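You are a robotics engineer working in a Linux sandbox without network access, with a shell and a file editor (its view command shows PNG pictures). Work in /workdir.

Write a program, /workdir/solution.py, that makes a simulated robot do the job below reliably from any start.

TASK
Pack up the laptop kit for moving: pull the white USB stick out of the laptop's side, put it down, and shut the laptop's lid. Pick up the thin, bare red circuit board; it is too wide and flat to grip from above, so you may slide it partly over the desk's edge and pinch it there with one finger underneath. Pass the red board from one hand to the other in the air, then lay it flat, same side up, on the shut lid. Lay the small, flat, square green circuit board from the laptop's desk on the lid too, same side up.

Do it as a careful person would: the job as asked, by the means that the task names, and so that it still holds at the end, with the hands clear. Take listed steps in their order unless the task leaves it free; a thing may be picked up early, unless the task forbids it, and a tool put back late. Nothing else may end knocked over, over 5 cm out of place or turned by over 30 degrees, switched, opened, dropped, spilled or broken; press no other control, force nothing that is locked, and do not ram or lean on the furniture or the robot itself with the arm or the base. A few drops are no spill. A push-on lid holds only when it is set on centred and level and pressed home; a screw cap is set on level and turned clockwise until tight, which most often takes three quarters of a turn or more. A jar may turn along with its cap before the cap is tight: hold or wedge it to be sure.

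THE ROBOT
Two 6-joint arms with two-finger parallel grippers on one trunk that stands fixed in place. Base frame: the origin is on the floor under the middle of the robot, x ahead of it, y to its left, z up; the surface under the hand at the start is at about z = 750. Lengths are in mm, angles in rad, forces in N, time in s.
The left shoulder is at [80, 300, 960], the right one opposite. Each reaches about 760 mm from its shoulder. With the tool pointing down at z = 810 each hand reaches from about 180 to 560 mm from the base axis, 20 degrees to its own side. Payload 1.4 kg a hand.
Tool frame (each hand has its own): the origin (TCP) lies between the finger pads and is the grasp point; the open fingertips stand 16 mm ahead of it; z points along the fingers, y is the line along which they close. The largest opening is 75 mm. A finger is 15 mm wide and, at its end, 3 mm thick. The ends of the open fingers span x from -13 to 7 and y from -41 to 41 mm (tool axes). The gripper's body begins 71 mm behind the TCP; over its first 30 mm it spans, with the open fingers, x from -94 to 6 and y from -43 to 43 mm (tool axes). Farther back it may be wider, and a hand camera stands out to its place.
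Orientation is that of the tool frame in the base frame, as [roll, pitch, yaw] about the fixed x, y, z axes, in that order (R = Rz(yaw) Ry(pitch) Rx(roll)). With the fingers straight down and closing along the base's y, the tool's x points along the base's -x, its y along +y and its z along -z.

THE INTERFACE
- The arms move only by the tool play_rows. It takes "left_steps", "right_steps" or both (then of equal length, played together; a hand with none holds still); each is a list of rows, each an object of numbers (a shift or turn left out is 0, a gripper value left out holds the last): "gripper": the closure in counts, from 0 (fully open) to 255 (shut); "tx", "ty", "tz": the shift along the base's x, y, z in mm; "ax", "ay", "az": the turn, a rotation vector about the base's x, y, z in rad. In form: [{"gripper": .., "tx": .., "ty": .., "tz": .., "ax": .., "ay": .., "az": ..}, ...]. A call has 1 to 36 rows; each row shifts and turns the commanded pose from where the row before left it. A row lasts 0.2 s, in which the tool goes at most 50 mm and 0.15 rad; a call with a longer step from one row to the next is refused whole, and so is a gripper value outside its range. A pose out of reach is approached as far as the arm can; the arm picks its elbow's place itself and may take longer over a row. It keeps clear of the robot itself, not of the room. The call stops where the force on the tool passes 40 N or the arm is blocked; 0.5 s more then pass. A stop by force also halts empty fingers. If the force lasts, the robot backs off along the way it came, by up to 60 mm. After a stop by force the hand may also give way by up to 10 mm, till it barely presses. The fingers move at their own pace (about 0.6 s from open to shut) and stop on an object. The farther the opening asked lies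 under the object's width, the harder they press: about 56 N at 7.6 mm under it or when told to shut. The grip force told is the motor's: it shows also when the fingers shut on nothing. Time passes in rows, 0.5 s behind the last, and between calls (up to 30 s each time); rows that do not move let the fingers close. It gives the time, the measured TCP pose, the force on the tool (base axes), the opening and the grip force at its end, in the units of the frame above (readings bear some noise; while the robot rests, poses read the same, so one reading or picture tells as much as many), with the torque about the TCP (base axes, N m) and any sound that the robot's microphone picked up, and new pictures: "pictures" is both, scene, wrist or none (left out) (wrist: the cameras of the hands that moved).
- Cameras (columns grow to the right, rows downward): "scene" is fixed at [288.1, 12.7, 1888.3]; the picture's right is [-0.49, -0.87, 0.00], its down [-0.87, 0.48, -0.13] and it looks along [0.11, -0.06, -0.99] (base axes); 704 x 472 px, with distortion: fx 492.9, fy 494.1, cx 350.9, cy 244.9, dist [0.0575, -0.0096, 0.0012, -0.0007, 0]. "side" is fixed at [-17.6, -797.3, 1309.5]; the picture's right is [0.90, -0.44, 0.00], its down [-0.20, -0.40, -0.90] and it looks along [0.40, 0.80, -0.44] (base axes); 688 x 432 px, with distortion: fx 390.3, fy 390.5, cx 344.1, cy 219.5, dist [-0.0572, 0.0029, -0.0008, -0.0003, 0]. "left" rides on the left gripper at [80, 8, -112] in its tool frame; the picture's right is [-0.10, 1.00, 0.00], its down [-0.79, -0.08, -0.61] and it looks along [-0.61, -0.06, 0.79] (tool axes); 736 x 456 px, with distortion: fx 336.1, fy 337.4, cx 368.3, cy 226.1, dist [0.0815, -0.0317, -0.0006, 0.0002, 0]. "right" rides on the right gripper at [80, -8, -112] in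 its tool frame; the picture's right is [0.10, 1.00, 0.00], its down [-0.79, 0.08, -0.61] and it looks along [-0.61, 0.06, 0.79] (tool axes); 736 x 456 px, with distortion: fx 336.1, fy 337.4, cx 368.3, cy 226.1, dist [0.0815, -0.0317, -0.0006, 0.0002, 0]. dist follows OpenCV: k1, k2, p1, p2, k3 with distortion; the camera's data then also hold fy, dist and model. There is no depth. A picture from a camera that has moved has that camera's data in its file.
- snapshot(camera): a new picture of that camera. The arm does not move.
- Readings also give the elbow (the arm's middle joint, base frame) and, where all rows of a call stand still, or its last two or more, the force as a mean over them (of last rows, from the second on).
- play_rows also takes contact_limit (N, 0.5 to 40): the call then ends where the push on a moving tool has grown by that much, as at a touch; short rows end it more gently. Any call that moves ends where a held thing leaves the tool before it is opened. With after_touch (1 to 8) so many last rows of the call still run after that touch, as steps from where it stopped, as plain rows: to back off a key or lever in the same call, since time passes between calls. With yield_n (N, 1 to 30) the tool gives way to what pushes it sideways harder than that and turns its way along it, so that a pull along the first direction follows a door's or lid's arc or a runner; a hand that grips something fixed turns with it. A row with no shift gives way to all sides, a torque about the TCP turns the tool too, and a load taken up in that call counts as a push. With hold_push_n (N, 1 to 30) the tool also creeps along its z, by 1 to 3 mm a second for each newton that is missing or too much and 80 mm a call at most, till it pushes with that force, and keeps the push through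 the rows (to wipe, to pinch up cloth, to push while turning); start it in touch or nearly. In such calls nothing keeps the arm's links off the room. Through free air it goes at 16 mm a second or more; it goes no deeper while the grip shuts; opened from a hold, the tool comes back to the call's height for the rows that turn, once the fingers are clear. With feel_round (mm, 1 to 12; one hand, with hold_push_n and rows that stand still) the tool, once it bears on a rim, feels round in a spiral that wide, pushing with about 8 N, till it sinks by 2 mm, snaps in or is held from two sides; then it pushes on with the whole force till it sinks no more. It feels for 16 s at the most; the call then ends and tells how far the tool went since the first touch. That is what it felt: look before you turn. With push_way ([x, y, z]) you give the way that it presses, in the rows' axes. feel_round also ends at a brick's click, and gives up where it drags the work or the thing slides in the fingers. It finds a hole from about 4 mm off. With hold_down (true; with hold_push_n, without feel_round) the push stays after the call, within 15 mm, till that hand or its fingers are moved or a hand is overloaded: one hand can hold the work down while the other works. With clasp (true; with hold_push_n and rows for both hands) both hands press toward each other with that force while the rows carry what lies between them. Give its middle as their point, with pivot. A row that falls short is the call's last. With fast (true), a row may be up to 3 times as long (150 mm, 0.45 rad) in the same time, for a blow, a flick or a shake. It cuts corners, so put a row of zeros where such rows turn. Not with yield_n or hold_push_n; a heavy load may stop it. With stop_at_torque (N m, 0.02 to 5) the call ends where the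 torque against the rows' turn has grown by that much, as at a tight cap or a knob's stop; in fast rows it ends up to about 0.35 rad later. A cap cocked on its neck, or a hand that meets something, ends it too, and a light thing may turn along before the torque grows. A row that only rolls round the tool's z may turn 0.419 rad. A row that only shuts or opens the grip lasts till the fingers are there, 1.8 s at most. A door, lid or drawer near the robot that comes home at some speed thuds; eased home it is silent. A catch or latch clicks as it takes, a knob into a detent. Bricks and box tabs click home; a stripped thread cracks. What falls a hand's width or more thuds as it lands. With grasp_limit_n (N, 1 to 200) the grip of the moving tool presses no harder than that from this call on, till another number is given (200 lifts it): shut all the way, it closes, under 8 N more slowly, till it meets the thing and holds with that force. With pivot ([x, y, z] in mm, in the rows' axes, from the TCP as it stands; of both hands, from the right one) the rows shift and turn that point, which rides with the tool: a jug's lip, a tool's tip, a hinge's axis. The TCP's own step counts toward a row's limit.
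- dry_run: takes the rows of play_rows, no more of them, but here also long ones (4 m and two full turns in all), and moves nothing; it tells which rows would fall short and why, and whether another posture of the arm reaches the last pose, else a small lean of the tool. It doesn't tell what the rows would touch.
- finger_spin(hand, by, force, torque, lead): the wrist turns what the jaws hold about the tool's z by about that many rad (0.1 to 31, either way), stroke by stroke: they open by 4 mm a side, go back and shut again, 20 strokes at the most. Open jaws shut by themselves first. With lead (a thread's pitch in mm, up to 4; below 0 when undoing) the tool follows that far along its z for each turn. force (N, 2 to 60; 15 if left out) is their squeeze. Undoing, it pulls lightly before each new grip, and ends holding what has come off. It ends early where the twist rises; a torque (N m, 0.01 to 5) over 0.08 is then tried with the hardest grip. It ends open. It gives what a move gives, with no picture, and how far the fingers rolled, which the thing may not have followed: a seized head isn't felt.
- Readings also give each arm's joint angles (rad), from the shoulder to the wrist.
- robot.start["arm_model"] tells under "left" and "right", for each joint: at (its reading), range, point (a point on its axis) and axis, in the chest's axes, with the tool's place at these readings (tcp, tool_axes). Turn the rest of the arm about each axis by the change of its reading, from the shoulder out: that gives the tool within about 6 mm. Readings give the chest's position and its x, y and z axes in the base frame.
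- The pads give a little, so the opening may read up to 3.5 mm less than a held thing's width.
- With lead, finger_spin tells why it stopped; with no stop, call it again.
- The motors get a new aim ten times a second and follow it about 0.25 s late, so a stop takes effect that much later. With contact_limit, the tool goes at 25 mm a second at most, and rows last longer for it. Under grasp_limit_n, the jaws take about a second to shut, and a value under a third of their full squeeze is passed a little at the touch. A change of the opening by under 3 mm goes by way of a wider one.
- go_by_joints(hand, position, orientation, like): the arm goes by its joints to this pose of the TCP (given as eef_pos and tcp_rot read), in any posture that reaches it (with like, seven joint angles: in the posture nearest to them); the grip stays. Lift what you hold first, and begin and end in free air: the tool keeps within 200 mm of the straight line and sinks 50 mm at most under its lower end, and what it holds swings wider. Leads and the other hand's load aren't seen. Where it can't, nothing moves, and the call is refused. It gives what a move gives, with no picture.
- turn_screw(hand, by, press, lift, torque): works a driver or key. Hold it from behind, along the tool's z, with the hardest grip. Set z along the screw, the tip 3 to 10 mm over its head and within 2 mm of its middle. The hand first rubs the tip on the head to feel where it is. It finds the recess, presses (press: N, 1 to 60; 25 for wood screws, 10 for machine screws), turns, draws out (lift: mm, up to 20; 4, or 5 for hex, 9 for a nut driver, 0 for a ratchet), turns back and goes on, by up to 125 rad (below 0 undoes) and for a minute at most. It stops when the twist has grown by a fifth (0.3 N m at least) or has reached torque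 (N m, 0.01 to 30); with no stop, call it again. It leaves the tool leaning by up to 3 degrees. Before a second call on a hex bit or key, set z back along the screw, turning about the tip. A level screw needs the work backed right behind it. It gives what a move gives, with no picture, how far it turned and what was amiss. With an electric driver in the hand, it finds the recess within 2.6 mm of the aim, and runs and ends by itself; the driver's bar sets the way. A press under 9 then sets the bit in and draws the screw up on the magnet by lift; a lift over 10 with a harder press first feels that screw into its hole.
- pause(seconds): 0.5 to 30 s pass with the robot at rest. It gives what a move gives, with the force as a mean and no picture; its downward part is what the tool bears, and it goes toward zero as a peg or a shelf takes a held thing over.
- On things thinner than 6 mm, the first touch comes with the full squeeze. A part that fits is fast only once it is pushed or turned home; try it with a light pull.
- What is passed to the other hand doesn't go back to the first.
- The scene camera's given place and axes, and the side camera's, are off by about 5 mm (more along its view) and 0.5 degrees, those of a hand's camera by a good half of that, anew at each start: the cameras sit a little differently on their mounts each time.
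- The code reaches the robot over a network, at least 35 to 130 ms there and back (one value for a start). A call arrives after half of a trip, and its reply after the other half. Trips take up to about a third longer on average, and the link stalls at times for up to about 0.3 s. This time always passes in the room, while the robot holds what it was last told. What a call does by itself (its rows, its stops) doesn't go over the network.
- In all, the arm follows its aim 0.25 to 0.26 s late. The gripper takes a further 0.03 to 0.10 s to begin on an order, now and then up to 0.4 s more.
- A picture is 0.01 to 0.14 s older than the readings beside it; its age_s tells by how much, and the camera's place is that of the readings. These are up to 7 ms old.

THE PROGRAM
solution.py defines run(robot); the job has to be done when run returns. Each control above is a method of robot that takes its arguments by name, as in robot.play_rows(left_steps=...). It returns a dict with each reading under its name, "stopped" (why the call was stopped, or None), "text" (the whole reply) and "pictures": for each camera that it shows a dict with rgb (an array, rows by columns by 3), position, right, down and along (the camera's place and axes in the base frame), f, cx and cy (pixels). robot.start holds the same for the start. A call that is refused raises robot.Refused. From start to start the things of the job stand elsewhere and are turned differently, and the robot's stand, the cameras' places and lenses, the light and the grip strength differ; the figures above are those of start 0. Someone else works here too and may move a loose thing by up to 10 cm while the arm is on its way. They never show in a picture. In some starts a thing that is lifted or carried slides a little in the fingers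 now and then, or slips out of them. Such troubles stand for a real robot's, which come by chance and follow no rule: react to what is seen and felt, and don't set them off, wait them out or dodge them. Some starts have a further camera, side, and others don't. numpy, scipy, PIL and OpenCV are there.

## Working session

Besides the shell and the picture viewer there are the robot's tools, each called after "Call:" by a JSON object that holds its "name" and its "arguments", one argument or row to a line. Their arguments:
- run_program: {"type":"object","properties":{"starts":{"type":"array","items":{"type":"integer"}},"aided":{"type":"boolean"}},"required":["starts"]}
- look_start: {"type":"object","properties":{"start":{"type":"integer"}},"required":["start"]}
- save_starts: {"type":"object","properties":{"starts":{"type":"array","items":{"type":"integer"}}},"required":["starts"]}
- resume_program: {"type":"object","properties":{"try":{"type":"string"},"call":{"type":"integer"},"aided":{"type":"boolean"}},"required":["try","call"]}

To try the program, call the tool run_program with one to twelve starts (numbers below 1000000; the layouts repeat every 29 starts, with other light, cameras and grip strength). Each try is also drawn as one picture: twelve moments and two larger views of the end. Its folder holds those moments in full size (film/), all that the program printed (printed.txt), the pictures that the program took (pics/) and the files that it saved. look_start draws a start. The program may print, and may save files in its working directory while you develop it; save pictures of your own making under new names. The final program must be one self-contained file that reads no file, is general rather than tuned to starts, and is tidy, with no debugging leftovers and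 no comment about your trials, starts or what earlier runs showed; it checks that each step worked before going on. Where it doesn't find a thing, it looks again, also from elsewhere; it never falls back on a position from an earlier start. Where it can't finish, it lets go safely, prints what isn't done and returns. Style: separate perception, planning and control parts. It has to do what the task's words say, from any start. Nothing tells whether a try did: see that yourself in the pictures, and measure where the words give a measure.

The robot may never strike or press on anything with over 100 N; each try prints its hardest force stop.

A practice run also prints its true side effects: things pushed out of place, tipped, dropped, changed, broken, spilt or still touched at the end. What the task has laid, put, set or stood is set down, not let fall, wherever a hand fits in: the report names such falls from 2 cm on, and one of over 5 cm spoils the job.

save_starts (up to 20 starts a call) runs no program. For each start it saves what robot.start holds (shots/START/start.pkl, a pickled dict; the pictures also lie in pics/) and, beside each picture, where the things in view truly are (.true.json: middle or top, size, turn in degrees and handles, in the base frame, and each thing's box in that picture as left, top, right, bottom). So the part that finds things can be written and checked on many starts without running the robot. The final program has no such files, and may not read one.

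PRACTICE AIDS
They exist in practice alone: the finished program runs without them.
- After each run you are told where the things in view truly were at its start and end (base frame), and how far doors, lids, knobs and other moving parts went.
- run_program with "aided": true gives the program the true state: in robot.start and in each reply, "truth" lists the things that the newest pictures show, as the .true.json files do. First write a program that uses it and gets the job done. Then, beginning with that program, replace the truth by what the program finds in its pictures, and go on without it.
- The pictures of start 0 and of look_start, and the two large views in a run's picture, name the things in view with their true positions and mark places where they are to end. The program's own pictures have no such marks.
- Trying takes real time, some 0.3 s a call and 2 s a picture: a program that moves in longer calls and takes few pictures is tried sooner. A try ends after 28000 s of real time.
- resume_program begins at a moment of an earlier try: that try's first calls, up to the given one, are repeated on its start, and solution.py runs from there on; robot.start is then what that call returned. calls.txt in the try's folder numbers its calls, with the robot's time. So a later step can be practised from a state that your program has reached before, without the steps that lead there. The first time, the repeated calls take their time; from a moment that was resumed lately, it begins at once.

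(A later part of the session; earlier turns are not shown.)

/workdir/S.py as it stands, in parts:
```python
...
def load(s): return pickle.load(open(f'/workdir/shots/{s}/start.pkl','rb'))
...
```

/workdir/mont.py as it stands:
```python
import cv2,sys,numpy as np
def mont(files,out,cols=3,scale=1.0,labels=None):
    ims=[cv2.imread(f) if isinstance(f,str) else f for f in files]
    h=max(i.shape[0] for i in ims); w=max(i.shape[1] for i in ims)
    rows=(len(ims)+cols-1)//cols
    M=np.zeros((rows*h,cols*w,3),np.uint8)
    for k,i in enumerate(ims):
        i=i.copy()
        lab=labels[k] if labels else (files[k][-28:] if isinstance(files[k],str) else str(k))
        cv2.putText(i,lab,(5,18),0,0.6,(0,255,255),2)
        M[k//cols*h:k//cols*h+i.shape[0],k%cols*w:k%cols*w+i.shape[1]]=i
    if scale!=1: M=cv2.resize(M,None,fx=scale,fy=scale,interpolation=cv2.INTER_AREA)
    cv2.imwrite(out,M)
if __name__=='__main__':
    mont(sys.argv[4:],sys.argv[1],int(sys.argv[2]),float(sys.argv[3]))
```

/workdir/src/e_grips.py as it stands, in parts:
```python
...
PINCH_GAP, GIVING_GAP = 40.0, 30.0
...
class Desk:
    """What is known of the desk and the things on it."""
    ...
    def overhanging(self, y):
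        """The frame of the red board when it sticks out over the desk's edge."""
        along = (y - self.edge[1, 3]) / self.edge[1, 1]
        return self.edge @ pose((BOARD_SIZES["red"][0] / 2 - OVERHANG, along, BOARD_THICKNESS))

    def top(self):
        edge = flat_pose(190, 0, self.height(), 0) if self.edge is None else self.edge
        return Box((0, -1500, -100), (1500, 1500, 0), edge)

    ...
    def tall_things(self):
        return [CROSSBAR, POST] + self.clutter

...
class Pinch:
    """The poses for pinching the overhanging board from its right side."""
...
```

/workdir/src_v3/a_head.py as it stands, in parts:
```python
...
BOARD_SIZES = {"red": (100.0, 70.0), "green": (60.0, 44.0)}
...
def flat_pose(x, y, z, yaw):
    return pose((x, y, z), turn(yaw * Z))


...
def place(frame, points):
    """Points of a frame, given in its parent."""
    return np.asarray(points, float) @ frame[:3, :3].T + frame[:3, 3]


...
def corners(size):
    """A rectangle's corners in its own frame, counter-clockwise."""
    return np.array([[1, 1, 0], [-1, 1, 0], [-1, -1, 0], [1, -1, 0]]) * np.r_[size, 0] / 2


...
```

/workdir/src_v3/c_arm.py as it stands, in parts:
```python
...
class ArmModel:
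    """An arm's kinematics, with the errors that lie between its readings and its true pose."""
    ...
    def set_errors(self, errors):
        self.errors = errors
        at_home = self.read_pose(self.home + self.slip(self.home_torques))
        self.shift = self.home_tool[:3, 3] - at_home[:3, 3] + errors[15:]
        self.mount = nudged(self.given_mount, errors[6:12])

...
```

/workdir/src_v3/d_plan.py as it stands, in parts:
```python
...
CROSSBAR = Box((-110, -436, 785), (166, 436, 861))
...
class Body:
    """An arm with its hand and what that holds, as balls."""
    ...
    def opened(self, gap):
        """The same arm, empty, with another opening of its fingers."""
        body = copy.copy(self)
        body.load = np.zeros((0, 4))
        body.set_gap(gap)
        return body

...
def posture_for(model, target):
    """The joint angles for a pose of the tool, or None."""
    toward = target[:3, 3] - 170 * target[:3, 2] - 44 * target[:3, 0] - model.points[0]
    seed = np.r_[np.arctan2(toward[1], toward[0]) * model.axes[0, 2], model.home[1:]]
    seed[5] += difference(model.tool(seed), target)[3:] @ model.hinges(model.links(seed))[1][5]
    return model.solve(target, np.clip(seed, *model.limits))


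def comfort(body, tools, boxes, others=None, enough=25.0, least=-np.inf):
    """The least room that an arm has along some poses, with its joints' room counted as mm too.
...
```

```bash
cd /workdir && cat src/b_see.py
```

```text
# ======================================================================
# Perception
# ======================================================================

class View:
    """A picture, the best known pose of its camera, and the pixels that show the room."""

    def __init__(self, picture, frame=None):
        self.rgb = np.asarray(picture["rgb"])[:, :, :3].astype(np.float32)
        self.lens = np.array([[picture["f"], 0, picture["cx"]],
                              [0, picture.get("fy", picture["f"]), picture["cy"]], [0, 0, 1.0]])
        self.distortion = np.array(picture.get("dist", np.zeros(5)), float)
        self.frame = self.given_frame(picture) if frame is None else frame
        self.clear = np.ones(self.rgb.shape[:2], np.float32)

    @staticmethod
    def given_frame(picture):
        left, _, right = np.linalg.svd(np.array([picture[k] for k in ("right", "down", "along")]).T)
        return pose(picture["position"], left @ right)

    def project(self, points):
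        """The pixels of points; those outside the lens's field go far off the picture."""
        local = place(inverse(self.frame), points)
        depth = np.maximum(local[..., 2], 1e-3)
        x, y = local[..., 0] / depth, local[..., 1] / depth
        k1, k2, p1, p2, k3 = self.distortion
        r2 = np.minimum(x * x + y * y, 2.0)
        gain = 1 + r2 * (k1 + r2 * (k2 + r2 * k3))
        u = x * gain + 2 * p1 * x * y + p2 * (r2 + 2 * x * x)
        v = y * gain + p1 * (r2 + 2 * y * y) + 2 * p2 * x * y
        pixels = np.stack([u, v], -1) * np.diag(self.lens)[:2] + self.lens[:2, 2]
        return np.where((r2 < 2.0)[..., None], pixels, -1e4)

    def bearings(self, pixels):
        """Unit rays through pixels, in the camera's own frame."""
        flat = cv2.undistortPointsIter(np.asarray(pixels, float).reshape(-1, 1, 2), self.lens,
                                       self.distortion, None, None, (3, 20, 1e-8)).reshape(-1, 2)
        return unit(np.c_[flat, np.ones(len(flat))])

    def pixels_per_mm(self, point):
        return self.lens[0, 0] / np.linalg.norm(point - self.frame[:3, 3])

    def hide(self, points):
        """Mark the pixels that show the hull of some points."""
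        pixels = self.project(points)
        hull = cv2.convexHull(pixels[pixels.min(1) > -1000].astype(np.int32))
        cv2.fillConvexPoly(self.clear, hull, 0.0)
        cv2.polylines(self.clear, [hull], True, 0.0, 13)

    @staticmethod
    def sample(image, pixels):
        pixels = pixels.astype(np.float32)
        return cv2.remap(image, pixels[..., 0], pixels[..., 1], cv2.INTER_LINEAR)

    def colours(self):
        """Smoothed red, green and blue, with the colour cast of the light taken out."""
        smooth = cv2.GaussianBlur(self.rgb, (0, 0), 0.8)
        pixels = smooth[::4, ::4].reshape(-1, 3)
        pixels = pixels[(pixels.max(1) < 250) & (pixels.min(1) > 20)]
        level = pixels.mean(1)
        tints = pixels / level[:, None]
        white = np.median(tints, 0)
        pale = (np.ptp(tints / white, axis=1) < 0.12) & (level > 90)
        if pale.sum() > 300:
            white = np.median(tints[pale & (level >= np.percentile(level[pale], 60))], 0)
        return cv2.split(smooth * (white.mean() / white).astype(np.float32))


def ramp(value, low, high):
    return np.clip((value - low) / (high - low), 0, 1)


def redness(view):
    red, green, blue = view.colours()
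    return ramp((red - np.maximum(green, blue)) / (red + 20), 0.08, 0.22)


def greenness(view):
    red, green, blue = view.colours()
    return ramp(green - red, 6, 18) * ramp(green - blue, -18, -6)


def keyboard_blue(view):
    red, green, blue = view.colours()
    return ramp(blue - red, 10, 22) * ramp(green / (blue + 1), 0.42, 0.55) * ramp(green, 45, 70)


def paleness(view, around):
    """How much lighter than the desk round a level frame each pixel is."""
    light = sum(view.colours())
    pixels = view.project(place(around, grid_points(*[np.arange(-60, 61, 5.0)] * 2)))
    seen = view.sample(light, pixels)[view.sample(view.clear, pixels) > 0.99]
    if not len(seen):
        return 0 * light
    return ramp(light / np.median(seen[seen >= 0.55 * seen.max()]), 0.9, 1.15).astype(np.float32)


def search_rectangle(view, likeness, size, plane, reach, yaws, step=2.0):
    """The place in a plane where a rectangle of this likeness fits best, and how well (0 to 1).

    The search covers +-reach round the plane's origin.
    """
    border = 8.0
    half = int((np.hypot(*size) / 2 + border) / step) + 1
    counts = [int(r / step) for r in reach]
    grid = grid_points(*[np.arange(-n - half, n + half + 1) * step for n in counts])
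    pixels = view.project(place(plane, grid))
    seen = view.sample(view.clear, pixels)
    like = view.sample(likeness, pixels) * seen
    u, v = np.mgrid[-half:half + 1, -half:half + 1] * step
    best = (plane, -1.0)
    for yaw in yaws:
        out = np.maximum(abs(u * np.cos(yaw) + v * np.sin(yaw)) - size[0] / 2,
                         abs(v * np.cos(yaw) - u * np.sin(yaw)) - size[1] / 2)
        inside, ring = out < 0, (out >= 0) & (out < border)
        kernel = ((inside * 1.0 - ring) / inside.sum()).astype(np.float32)
        fit = cv2.matchTemplate(like - 0.25 * seen, kernel, cv2.TM_CCORR)
        i, j = np.unravel_index(fit.argmax(), fit.shape)
        if fit[i, j] > best[1]:
            best = (plane @ flat_pose((i - counts[0]) * step, (j - counts[1]) * step, 0, yaw), fit[i, j])
    return best


def edge_points(view, start, end, outward, span, likeness=None, count=24):
    """Pixels of the edge that runs within span pixels of a line between two points.

    With a likeness the edge is where that falls off outward, else where the colour changes most.
    """
    along = start + np.linspace(0.05, 0.95, count)[:, None] * (end - start)
    middle = view.project(along)
    tangent = view.project(along + 0.01 * (end - start)) - middle
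    normal = tangent[:, ::-1] * [1, -1] / (np.linalg.norm(tangent, axis=1, keepdims=True) + 1e-9)
    normal *= np.sign(((view.project(along + outward) - middle) * normal).sum(1))[:, None]
    offsets = np.arange(-span - 1.5, span + 1.6, 0.5)
    pixels = middle[:, None] + normal[:, None] * offsets[None, :, None]
    sideways = normal[:, None, ::-1] * [1, -1]
    image = view.rgb if likeness is None else likeness
    profile = np.mean([view.sample(image, pixels + k * sideways) for k in (-2, -1, 0, 1, 2)], 0)
    if likeness is None:
        slope = np.linalg.norm(profile[:, 4:] - profile[:, :-4], axis=2) / 120
    else:
        slope = cv2.blur(profile, (9, 1))
        slope = 3 * (slope[:, :-4] - slope[:, 4:])
    seen = cv2.erode(view.sample(view.clear, pixels), np.ones((1, 9)))[:, 2:-2] > 0.99
    slope = np.where(seen, slope, 0)
    rows, peak = np.arange(count), slope[:, 1:-1].argmax(1) + 1
    before, top, after = (slope[rows, peak + k] for k in (-1, 0, 1))
    good = (top > 0.2) & (top >= np.maximum(before, after)) & (np.minimum(before, after) > 0)
    fine = 0.25 * (before - after) / np.minimum(before - 2 * top + after, -1e-6)
    return (middle + normal * (offsets[peak + 2] + fine)[:, None])[good]


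def outline_rays(view, frame, size, span, likeness=None):
    """For each side of a rectangle, the camera's rays to its edge."""
    points = corners(size)
    rays = []
    for start, end in zip(points, np.roll(points, -1, 0)):
        pixels = edge_points(view, place(frame, start), place(frame, end),
                             frame[:3, :3] @ unit(start + end), span, likeness)
        rays.append(view.bearings(pixels) if len(pixels) else np.zeros((0, 3)))
    return rays


def outline_misses(in_camera, size, rays):
    """For each side, the angles by which its rays miss a rectangle (positive outside)."""
    points = place(in_camera, corners(size))
    normals = unit(np.cross(points, np.roll(points, -1, 0)))
    return [side @ normal for side, normal in zip(rays, normals)]


class Outline:
    """A rectangle fitted to its edges in one picture."""

    def __init__(self, view, likeness, size, guess, freedom, spans=(10, 5)):
        """freedom holds how far each of the six numbers of the pose may lie from the guess."""
        self.size, self.frame, self.rays = size, guess, []
        focal, to_camera, change = view.lens[0, 0], inverse(view.frame), np.zeros(6)

        def misses(change):
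            frame = to_camera @ nudged(guess, change * freedom)
            return np.concatenate(outline_misses(frame, size, self.rays)) * focal

        for span, image in [(span, likeness) for span in spans] + [(3, None), (2, None)]:
            self.rays = outline_rays(view, self.frame, size, span, image)
            scale = 0.2 * span
            change = least_squares(lambda c: np.r_[scale * np.arcsinh(misses(c) / scale), 0.7 * c],
                                   change, loss="soft_l1", f_scale=scale, max_nfev=15).x
            self.frame = nudged(guess, change * freedom)
        self.in_camera = to_camera @ self.frame
        self.rays = [side[abs(miss) * focal < 0.9] for side, miss
                     in zip(self.rays, outline_misses(self.in_camera, size, self.rays))]
        self.support = np.array([len(side) for side in self.rays])

    def sides_seen(self, points=6):
        return int((self.support >= points).sum())

    def outweighs(self, earlier):
        """Whether to believe this outline rather than an earlier one of the same thing."""
        return (earlier is None or self.support.sum() >= earlier.support.sum()
                or np.linalg.norm(self.frame[:3, 3] - earlier.frame[:3, 3]) > 15)


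def find_keyboard(view, guess, reach, yaw_range, freedom):
    """The keyboard's outline near a guess, or None."""
    likeness = keyboard_blue(view)
    yaws = np.arange(-yaw_range, yaw_range + 0.01, 0.05)
    rough, fit = search_rectangle(view, likeness, KEYBOARD, guess, reach, yaws, 3.0)
    if fit < 0.12:
        return None
    outline = Outline(view, likeness, KEYBOARD, rough, np.array(freedom), (25, 14, 6))
    return outline if outline.sides_seen(4) >= 3 else None


def finger_silhouette(views):
    """Where the open fingers are in a hand camera: they alone stay dark in all its pictures."""
    return cv2.GaussianBlur(np.max([view.rgb.max(2) for view in views], 0), (0, 0), 0.5)


def find_fingertip(brightest, near):
    """The pixel of the end of a finger that points up in the picture, or None."""
    zoom, half = 4, 24
    left, top = np.round(near).astype(int) - half
    patch = cv2.resize(brightest[top:top + 2 * half + 12, left:left + 2 * half], None,
                       fx=zoom, fy=zoom, interpolation=cv2.INTER_CUBIC)
    dark = np.percentile(patch, 4)
    level = np.percentile(patch, 60)
    for _ in range(2):
        _, labels = cv2.connectedComponents((patch < (dark + level) / 2).astype(np.uint8))
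        at_foot = labels[-1][labels[-1] > 0]
        if not len(at_foot):
            return None
        rows, columns = np.nonzero(labels == np.bincount(at_foot).argmax())
        first = rows.min()
        if first < 4 * zoom or level < dark + 30:
            return None
        middle = columns[rows < first + 3 * zoom].mean()
        level = np.median(patch[first - 4 * zoom:first - 2 * zoom,
                                max(int(middle) - 3 * zoom, 0):int(middle) + 3 * zoom])
    return np.array([left, top]) + (np.array([middle, first]) + 0.5) / zoom - 0.5


def find_stick(view, guess, reach, yaw_range):
    """The frame of the white stick's body near a guess, or None."""
    likeness = paleness(view, guess)
    rough, fit = search_rectangle(view, likeness, STICK, guess, reach,
                                  np.arange(-yaw_range, yaw_range + 0.01, 0.1), 1.0)
    return rough if fit > 0.35 else None


BOARD_LIKENESS = {"red": redness, "green": greenness}
LEAST_FIT = 0.3
ON_A_LEVEL = np.array([4, 4, 0.15, 0.002, 0.002, 0.08])
IN_THE_AIR = np.array([4, 4, 4, 0.05, 0.05, 0.08])


def search_board(view, colour, plane, reach):
    """The place in a plane, within reach of its origin, that looks most like a board, and how much."""
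    return search_rectangle(view, BOARD_LIKENESS[colour](view), BOARD_SIZES[colour], plane, reach,
                            np.radians(range(-90, 90, 5)), 2.5)


def find_board(view, colour, plane, reach, freedom=ON_A_LEVEL):
    """The outline of a board that lies in or near a plane, within reach of its origin, or None."""
    rough, fit = search_board(view, colour, plane, reach)
    if fit < LEAST_FIT:
        return None
    size, likeness = BOARD_SIZES[colour], BOARD_LIKENESS[colour](view)
    scale = view.pixels_per_mm(rough[:3, 3])
    outline = Outline(view, likeness, size, rough, freedom, (max(6 * scale, 4), max(2.5 * scale, 3)))
    return outline if outline.sides_seen() >= 3 and outline.support.sum() >= 40 else None


def find_desk_edge(view, height, x_range, y_range):
    """A frame on the desk's front edge, with x pointing onto the desk, or None.

    The edge is the farthest long straight line across the area at which the colour changes.
    """
    step, middle = 0.5, np.mean(y_range)
    xs, ys = np.arange(*x_range, step), np.arange(*y_range, 4.0)
    lines = []
    for slope in np.arange(-0.15, 0.151, 0.005):
        points = grid_points(xs, ys) + height * Z + (slope * (ys - middle))[:, None] * X
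        pixels = view.project(points)
        colours, seen = view.sample(view.rgb, pixels), view.sample(view.clear, pixels) > 0.99
        seen = seen[6:] & seen[:-6]
        change = np.minimum(np.linalg.norm(colours[6:] - colours[:-6], axis=2), 200) * seen
        covered = (change > 30).sum(1) > np.maximum(0.55 * seen.sum(1), 20)
        lines.append((covered * change.sum(1), slope))
    strength = np.array([line for line, _ in lines])
    found = np.flatnonzero(strength.max(0))
    if not len(found):
        return None
    strength[:, :max(found[-1] - 10, 0)] = 0
    best, at = np.unravel_index(strength.argmax(), strength.shape)
    return flat_pose(xs[at + 3], middle, height, -np.arctan(lines[best][1]))


def find_clutter(views, points):
    """For a grid of points on the desk: which are seen to be bare, and which to be covered."""
    bare, seen = np.zeros((2,) + points.shape[:2], bool)
    for view in views:
        pixels = view.project(points)
        colours = view.sample(cv2.merge(view.colours()), pixels)
        clear = view.sample(view.clear, pixels) > 0.99
        if clear.any():
            light = colours.max(2)
            plain = (light > 0.45 * np.percentile(light[clear], 70)) & (np.ptp(colours, axis=2) < 0.22 * light)
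            bare |= clear & plain
            seen |= clear
    return bare, seen & ~bare
```

```bash
cd /workdir && P=runs/033_start2016/pics; python3 mont.py v/t2016.png 3 0.58 $P/088_right.png $P/090_right.png $P/093_right.png $P/096_right.png $P/106_right.png $P/112_right.png $P/131_right.png $P/134_right.png $P/146_right.png $P/148_right.png $P/150_right.png $P/152_right.png
```

```text
(no output)
```

View /workdir/v/t2016.png

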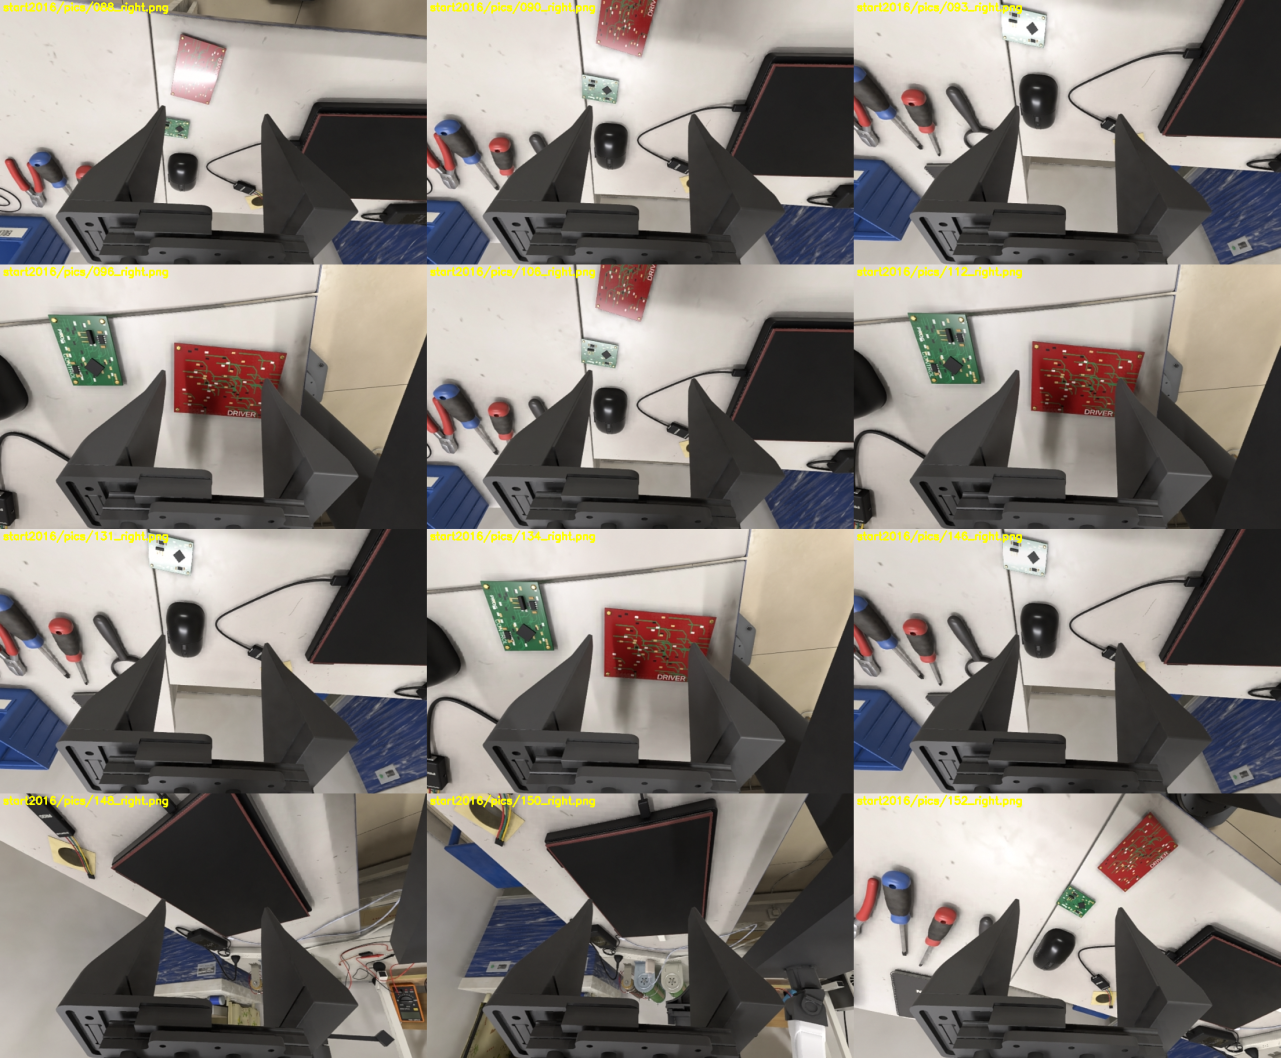

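```bash
cd /workdir && cat sub.py; cat src/a_head.py; cat S.py; python3 - <<'E'
import pickle,numpy as np
np.set_printoptions(precision=2,suppress=True,linewidth=200)
E=pickle.load(open('/workdir/errors.pkl','rb'));print(E.shape);print(np.degrees(E[:,:6]).std(0),np.degrees(abs(E[:,:6])).max(0))
E
```

```text
def sub(f,a,b):
    f='/workdir/src/'+f; s=open(f).read(); assert s.count(a)==1,(f,a,s.count(a)); open(f,'w').write(s.replace(a,b))
"""Pack up the laptop kit: unplug the stick, shut the lid, lay both boards on it.

Lengths are in mm and angles in rad; poses are 4 x 4 matrices in the base frame.
The parts are: geometry, perception, arm model, planning, control and the job.
"""
import copy
import itertools

import cv2
import numpy as np
from scipy.optimize import least_squares
from scipy.spatial.distance import cdist
from scipy.spatial.transform import Rotation

# The things' own measures. A flat thing's frame lies in the middle of its top
# face, with x along the first of its two lengths. The laptop's frame lies in
# the middle of its keyboard, with x toward the hinge and y toward its left side.
KEYBOARD = (114.0, 341.0)
DECK_HEIGHT, DECK_FRONT, DECK_BACK, LAPTOP_WIDTH = 22.5, -137.0, 120.0, 358.0
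HINGE = (112.6, 0.0, 2.5)
LID_LENGTH, LID_THICKNESS, LID_STOP = 250.0, 8.0, np.radians(109)
STICK, STICK_THICKNESS, PORT_DEPTH = (60.0, 24.0), 9.0, 7.5
BOARD_SIZES = {"red": (100.0, 70.0), "green": (60.0, 44.0)}
BOARD_THICKNESS = 4.6

# The robot's own measures.
NOMINAL_DESK = 750.0
FULL_GAP = 75.0
FINGERTIP = np.array([5.8, 39.0, 15.2])
SIDE_SIGN = {"left": 1, "right": -1}


class Trouble(Exception):
    """A step cannot be done."""


# ======================================================================
# Geometry
# ======================================================================

X, Y, Z = np.eye(3)
DOWN = np.diag([-1.0, 1.0, -1.0])


def unit(vector):
    vector = np.asarray(vector, float)
    return vector / np.linalg.norm(vector, axis=-1, keepdims=True)


def turn(vector):
    """The matrix of a rotation vector."""
    return cv2.Rodrigues(np.asarray(vector, float))[0]


def turn_vector(matrix):
    return Rotation.from_matrix(matrix).as_rotvec()


def pose(position=(0, 0, 0), axes=np.eye(3)):
    result = np.eye(4)
    result[:3, :3], result[:3, 3] = axes, position
    return result


def flat_pose(x, y, z, yaw):
    return pose((x, y, z), turn(yaw * Z))


def yaw_of(frame):
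    return np.arctan2(frame[1, 0], frame[0, 0])


def inverse(frame):
    return pose(-frame[:3, :3].T @ frame[:3, 3], frame[:3, :3].T)


def place(frame, points):
    """Points of a frame, given in its parent."""
    return np.asarray(points, float) @ frame[:3, :3].T + frame[:3, 3]


def shifted(frame, shift):
    return pose(shift) @ frame


def nudged(frame, change):
    """A frame shifted and turned about its own origin by six numbers."""
    return pose(frame[:3, 3] + change[:3], turn(change[3:]) @ frame[:3, :3])


def pivoted(frame, point, vector):
    """A frame turned about one of its own points, by a rotation vector in its own axes."""
    return frame @ pose(point, turn(vector)) @ pose(-np.asarray(point, float))


def difference(start, end):
    """The six numbers that nudge one frame into another."""
    return np.r_[end[:3, 3] - start[:3, 3], turn_vector(end[:3, :3] @ start[:3, :3].T)]


def between(start, end, count):
    """Evenly spaced frames from one to another, both included."""
    change = difference(start, end)
    return [nudged(start, change * part) for part in np.linspace(0, 1, count)]


def wrap(angle, period=2 * np.pi):
    return (angle + period / 2) % period - period / 2


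def corners(size):
    """A rectangle's corners in its own frame, counter-clockwise."""
    return np.array([[1, 1, 0], [-1, 1, 0], [-1, -1, 0], [1, -1, 0]]) * np.r_[size, 0] / 2


def grid_points(xs, ys):
    return np.stack(np.meshgrid(xs, ys, [0.0], indexing="ij"), -1)[:, :, 0]
import glob,pickle,json
for _f in sorted(glob.glob('/workdir/src/[a-z]_*.py')): exec(compile(open(_f).read(),_f,'exec'))
def load(s): return pickle.load(open(f'/workdir/shots/{s}/start.pkl','rb'))
from lib import truth,loadpic
from mont import mont
np.set_printoptions(precision=2,suppress=True,linewidth=170)
exec(open('/workdir/dev_head.py').read().split('def log')[0]);np.set_printoptions(precision=2)
def draw(v,F,size,im=None,col=(0,255,255)):
    im=v.rgb[:,:,::-1].astype(np.uint8).copy() if im is None else im
    C=place(F,corners(size))
    for a,b in zip(C,np.roll(C,1,0)):
        for p in v.project(np.linspace(a,b,25)): cv2.circle(im,tuple(int(round(x)) for x in p),1,col,-1)
    return im
(68, 18)
[0.31 0.28 0.35 1.8  1.41 2.39] [0.89 1.18 1.04 6.4  3.49 6.78]
```

```bash
cd /workdir && cp good_v3.py solution.py && export OMP_NUM_THREADS=1 OPENBLAS_NUM_THREADS=1 && (REAL=1.4 ALL=1 timeout 560 python3 mc.py 100 160 > /tmp/mc_a.txt 2>&1 &  REAL=1.4 ALL=1 timeout 560 python3 mc.py 160 220 > /tmp/mc_b.txt 2>&1; wait); wc -l /tmp/mc_a.txt /tmp/mc_b.txt; grep -h -A1 FAIL /tmp/mc_a.txt /tmp/mc_b.txt | cut -c1-420; head -2 /tmp/mc_a.txt
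```

```text
   47 /tmp/mc_a.txt
   45 /tmp/mc_b.txt
   92 total
9 (360, -203, 17) (358, -355, -40) FAIL there is no room to pinch the red board @pass_red/slide_red/plan_pinch/best/best_of 8s 444 shut lid 12/2; pinch red -inf/0 {'read': (110, 'tour_keyboard'), 'bar': (88, 'shut_lid'), 'joint': (2, 'shut_lid'), 'arm': (87, 'tour_keyboard')}
   case 125
--
25 (338, -291, -178) (359, -435, 168) FAIL there is no room to pinch the red board @pass_red/slide_red/plan_pinch/best/best_of 5s 412 shut lid 12/0; pinch red -11/24 {'read': (59, 'tour_keyboard'), 'bar': (58, 'tour_keyboard'), 'joint': (21, 'tour_keyboard'), 'arm': (139, 'tour_keyboard')}
   case 141
--
3 (322, -233, -93) (310, -330, 87) FAIL there is no room to pinch the red board @pass_red/slide_red/plan_pinch/best/best_of 7s 447 shut lid 12/0; pinch red -inf/0 {'read': (94, 'tour_keyboard'), 'bar': (108, 'tour_keyboard'), 'joint': (11, 'tour_keyboard'), 'arm': (87, 'tour_keyboard')}
   case 177
13 (372, -294, 153) (361, -500, -117) ok 14s 782 shut lid 12/0; pinch red 14/10; slide red 18/1; pinch red 14/10; pass 0.15/14; take [ 335. -215.  808.] q0; take [ 335. -215.  808.] q0; lay red 19/9; take green 15/0; lay green 20/8 {'read': (38, 'pinch_red'), 'bar': (22, 'pinch_red'), 'joint': (6, 'pinch_red'), 'arm': (20, 'carry')}
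14 (331, -272, -135) (349, -430, -95) ok 17s 846 shut lid 12/0; pinch red 18/12; slide red 17/1; take green 15/0; lay green 20/0; pinch red 18/12; pass 0.19/6; take [ 335. -245.  794.] q0; take [ 335. -245.  794.] q0; lay red 20/0; take green 15/0; lay green 20/24 {'read': (28, 'pinch_red'), 'bar': (28, 'ease_to'), 'joint': (9, 'let_go'), 'arm': (22, 'carry')}
```

```bash
cd /workdir && cat > t82.py <<'E'
from S import *
import sys
E=pickle.load(open('/workdir/errors.pkl','rb'));sd=np.sqrt((E**2).mean(0))
print(np.degrees(sd[:6]),np.degrees(E[:,:6].mean(0)))
st=load(0);m=ArmModel(st,'right');body=Body(m,'right')
def room(p,body,desk):
    poses=[p.before,p.around,p.lifted,p.over_desk];b=body.opened(PINCH_GAP)
    return min(comfort(b,poses,desk.tall_things()),15+comfort(b,poses[:2],[desk.top()]))
for k in (125,141,177):
    rng=np.random.default_rng(k)
for ex in (215,265):
  desk=Desk(flat_pose(ex+240,0,772.5,.06));desk.edge=flat_pose(ex,-350,750,0)
  for e4,e5,e6 in [(0,0,0),(-4,0,0),(-6.5,0,0),(-9,0,0),(0,0,-5),(0,0,-8),(0,0,-11),(-5,0,-6),(6,0,0),(0,0,8),(6,0,8),(0,5,0),(0,-5,0)]:
    e=np.zeros(18);e[3:6]=np.radians([e4,e5,e6]);m.set_errors(e)
    res=[]
    for y in (-365,-395,-425,-455,-485):
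        for dip in (20,24,28,33,38,43):
            for h in (98,90,82,74,66):
                p=Pinch(desk,desk.overhanging(y),np.radians(h),np.radians(dip))
                res.append((room(p,body,desk),y,dip,h))
    base=max([r for r in res if r[1] in(-395,-425,-455) and r[2]<=33 and 74<=r[3]<=90],key=lambda r:r[0]-12*np.radians(r[2]))
    out=[max([r for r in res if r[2]==d]) for d in (28,33,38,43)]
    print(ex,(e4,e5,e6),'base',np.round(base).tolist(),'|',[np.round(o).tolist() for o in out],flush=True)
E
python3 t82.py
```

```text
[0.41 0.74 0.38 1.92 1.43 2.39] [-0.27 -0.69  0.16 -0.68 -0.21 -0.13]
215 (0, 0, 0) base [25.0, -455.0, 28.0, 74.0] | [[25.0, -455.0, 28.0, 74.0], [25.0, -455.0, 33.0, 82.0], [25.0, -455.0, 38.0, 90.0], [25.0, -455.0, 43.0, 90.0]]
215 (-4, 0, 0) base [18.0, -455.0, 28.0, 74.0] | [[18.0, -455.0, 28.0, 74.0], [18.0, -455.0, 33.0, 74.0], [22.0, -455.0, 38.0, 82.0], [25.0, -455.0, 43.0, 90.0]]
215 (-6.5, 0, 0) base [15.0, -455.0, 33.0, 74.0] | [[12.0, -455.0, 28.0, 66.0], [15.0, -455.0, 33.0, 74.0], [19.0, -455.0, 38.0, 82.0], [24.0, -455.0, 43.0, 90.0]]
215 (-9, 0, 0) base [11.0, -455.0, 33.0, 74.0] | [[0.0, -425.0, 28.0, 74.0], [11.0, -455.0, 33.0, 74.0], [15.0, -455.0, 38.0, 82.0], [18.0, -455.0, 43.0, 90.0]]
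215 (0, 0, -5) base [22.0, -455.0, 33.0, 82.0] | [[20.0, -455.0, 28.0, 74.0], [22.0, -455.0, 33.0, 82.0], [25.0, -455.0, 38.0, 90.0], [24.0, -485.0, 43.0, 90.0]]
215 (0, 0, -8) base [14.0, -455.0, 24.0, 74.0] | [[12.0, -455.0, 28.0, 82.0], [14.0, -455.0, 33.0, 90.0], [18.0, -455.0, 38.0, 98.0], [21.0, -455.0, 43.0, 98.0]]
215 (0, 0, -11) base [11.0, -455.0, 24.0, 74.0] | [[11.0, -455.0, 28.0, 82.0], [13.0, -455.0, 33.0, 90.0], [17.0, -455.0, 38.0, 98.0], [17.0, -485.0, 43.0, 98.0]]
215 (-5, 0, -6) base [12.0, -455.0, 33.0, 82.0] | [[11.0, -455.0, 28.0, 74.0], [12.0, -455.0, 33.0, 82.0], [14.0, -455.0, 38.0, 90.0], [18.0, -455.0, 43.0, 98.0]]
215 (6, 0, 0) base [25.0, -455.0, 28.0, 74.0] | [[25.0, -455.0, 28.0, 74.0], [25.0, -455.0, 33.0, 82.0], [25.0, -455.0, 38.0, 90.0], [25.0, -455.0, 43.0, 90.0]]
215 (0, 0, 8) base [25.0, -455.0, 28.0, 74.0] | [[25.0, -455.0, 28.0, 74.0], [25.0, -455.0, 33.0, 82.0], [25.0, -455.0, 38.0, 90.0], [25.0, -455.0, 43.0, 90.0]]
215 (6, 0, 8) base [25.0, -455.0, 28.0, 74.0] | [[25.0, -455.0, 28.0, 74.0], [25.0, -455.0, 33.0, 82.0], [25.0, -455.0, 38.0, 90.0], [25.0, -455.0, 43.0, 90.0]]
215 (0, 5, 0) base [24.0, -455.0, 33.0, 74.0] | [[23.0, -455.0, 28.0, 66.0], [24.0, -455.0, 33.0, 74.0], [25.0, -455.0, 38.0, 82.0], [25.0, -455.0, 43.0, 90.0]]
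215 (0, -5, 0) base [14.0, -455.0, 20.0, 74.0] | [[23.0, -485.0, 28.0, 66.0], [24.0, -485.0, 33.0, 74.0], [25.0, -485.0, 38.0, 82.0], [25.0, -485.0, 43.0, 90.0]]
265 (0, 0, 0) base [25.0, -425.0, 33.0, 90.0] | [[22.0, -425.0, 28.0, 82.0], [25.0, -425.0, 33.0, 90.0], [24.0, -455.0, 38.0, 90.0], [23.0, -485.0, 43.0, 90.0]]
265 (-4, 0, 0) base [14.0, -425.0, 24.0, 74.0] | [[13.0, -425.0, 28.0, 82.0], [12.0, -395.0, 33.0, 98.0], [15.0, -425.0, 38.0, 90.0], [21.0, -425.0, 43.0, 98.0]]
265 (-6.5, 0, 0) base [10.0, -425.0, 24.0, 74.0] | [[-2.0, -395.0, 28.0, 82.0], [5.0, -395.0, 33.0, 90.0], [12.0, -425.0, 38.0, 90.0], [18.0, -425.0, 43.0, 98.0]]
265 (-9, 0, 0) base [5.0, -395.0, 33.0, 90.0] | [[-11.0, -365.0, 28.0, 90.0], [5.0, -395.0, 33.0, 90.0], [-inf, -365.0, 38.0, 98.0], [-inf, -365.0, 43.0, 98.0]]
265 (0, 0, -5) base [14.0, -425.0, 20.0, 74.0] | [[13.0, -425.0, 28.0, 82.0], [15.0, -425.0, 33.0, 90.0], [19.0, -425.0, 38.0, 98.0], [18.0, -455.0, 43.0, 98.0]]
265 (0, 0, -8) base [11.0, -395.0, 24.0, 90.0] | [[10.0, -395.0, 28.0, 90.0], [13.0, -395.0, 33.0, 98.0], [12.0, -425.0, 38.0, 98.0], [11.0, -455.0, 43.0, 98.0]]
265 (0, 0, -11) base [10.0, -395.0, 24.0, 90.0] | [[-inf, -365.0, 28.0, 98.0], [-inf, -365.0, 33.0, 98.0], [-inf, -365.0, 38.0, 98.0], [-inf, -365.0, 43.0, 98.0]]
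265 (-5, 0, -6) base [-inf, -395.0, 20.0, 90.0] | [[-inf, -365.0, 28.0, 98.0], [-inf, -365.0, 33.0, 98.0], [-inf, -365.0, 38.0, 98.0], [-inf, -365.0, 43.0, 98.0]]
265 (6, 0, 0) base [25.0, -455.0, 28.0, 74.0] | [[25.0, -455.0, 28.0, 74.0], [25.0, -425.0, 33.0, 90.0], [25.0, -455.0, 38.0, 90.0], [25.0, -485.0, 43.0, 90.0]]
265 (0, 0, 8) base [25.0, -425.0, 33.0, 90.0] | [[22.0, -425.0, 28.0, 82.0], [25.0, -425.0, 33.0, 90.0], [24.0, -455.0, 38.0, 90.0], [22.0, -485.0, 43.0, 90.0]]
265 (6, 0, 8) base [24.0, -455.0, 28.0, 74.0] | [[24.0, -455.0, 28.0, 74.0], [25.0, -425.0, 33.0, 90.0], [25.0, -455.0, 38.0, 90.0], [25.0, -485.0, 43.0, 90.0]]
265 (0, 5, 0) base [18.0, -455.0, 28.0, 74.0] | [[18.0, -455.0, 28.0, 74.0], [18.0, -425.0, 33.0, 82.0], [22.0, -425.0, 38.0, 90.0], [21.0, -425.0, 43.0, 98.0]]
265 (0, -5, 0) base [25.0, -425.0, 33.0, 90.0] | [[18.0, -425.0, 28.0, 90.0], [25.0, -425.0, 33.0, 90.0], [22.0, -455.0, 38.0, 90.0], [21.0, -425.0, 43.0, 98.0]]
```

```bash
cd /workdir && cat > t83.py <<'E'
from S import *
st=load(0);m=ArmModel(st,'right');body=Body(m,'right').opened(PINCH_GAP)
m.limits=m.limits*1.3
np.set_printoptions(precision=0)
ex=265
desk=Desk(flat_pose(ex+240,0,772.5,.06));desk.edge=flat_pose(ex,-350,750,0)
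for y,dip,h in [(-425,28,82),(-395,24,90),(-395,33,90),(-395,33,98),(-425,38,98),(-365,28,98),(-365,38,106),(-425,24,74),(-425,16,74)]:
    p=Pinch(desk,desk.overhanging(y),np.radians(h),np.radians(dip))
    print(y,dip,h,'; '.join('%s bar %.0f top %.0f'%(np.degrees(posture_for(m,t))[3:],body.room(posture_for(m,t),[CROSSBAR]),body.room(posture_for(m,t),[desk.top()])) for t in (p.before,p.around,p.lifted,p.over_desk)))
p=Pinch(desk,desk.overhanging(-425),np.radians(82),np.radians(28))
np.set_printoptions(precision=2)
for roll in (0,-0.15):
    t=p.over_desk@flat_pose(0,0,0,roll); print(np.degrees(posture_for(m,t))); print(place(t@p.in_hand,corners(BOARD_SIZES['red'])))
E
python3 t83.py
```

```text
-425 28 82 [ 63.  68. 112.] bar 38 top 13; [ 74.  64. 105.] bar 22 top 13; [ 78.  64. 105.] bar 22 top 16; [ 82.  55. 112.] bar 63 top 24
-395 24 90 [ 66.  70. 107.] bar 23 top 13; [ 76.  66. 102.] bar 11 top 13; [ 80.  66. 102.] bar 11 top 16; [ 86.  56. 107.] bar 62 top 14
-395 33 90 [ 57.  72. 111.] bar 16 top 13; [ 67.  67. 106.] bar 5 top 6; [ 71.  67. 106.] bar 5 top 6; [ 77.  58. 114.] bar 60 top 24
-395 33 98 [ 60.  76. 107.] bar 24 top 7; [ 71.  71. 103.] bar 13 top 0; [ 75.  71. 103.] bar 13 top 16; [ 82.  63. 109.] bar 66 top 24
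-425 38 98 [ 59.  78. 106.] bar 47 top 8; [ 71.  74. 103.] bar 33 top 4; [ 75.  74. 103.] bar 33 top 15; [ 82.  67. 110.] bar 76 top 24
-365 28 98 [ 60.  73. 107.] bar 5 top 6; [ 70.  68. 102.] bar -43 top -43; [ 74.  68. 102.] bar -43 top -43; [ 82.  59. 108.] bar 64 top 24
-365 38 106 [ 53.  78. 106.] bar 5 top 3; [ 64.  73. 104.] bar -38 top -38; [ 68.  73. 104.] bar -38 top -38; [ 77.  66. 110.] bar 68 top 24
-425 24 74 [ 63.  63. 114.] bar 33 top 12; [ 73.  59. 106.] bar 16 top 12; [ 77.  59. 106.] bar 16 top 15; [ 80.  49. 113.] bar 57 top 18
-425 16 74 [ 72.  61. 109.] bar 39 top 13; [ 82.  57. 101.] bar 22 top 11; [ 85.  57. 101.] bar 22 top 15; [ 89.  47. 106.] bar 59 top -3
[-57.09  56.15  96.53  82.19  54.68 112.13]
[[ 397.99 -397.17  768.95]
 [ 298.22 -395.56  775.48]
 [ 299.35 -457.52  808.03]
 [ 399.12 -459.14  801.49]]
[-57.36  57.52  95.38  82.09  54.9  103.35]
[[ 397.55 -391.82  778.8 ]
 [ 297.91 -397.24  772.27]
 [ 299.03 -458.52  806.1 ]
 [ 398.66 -453.09  812.63]]
```

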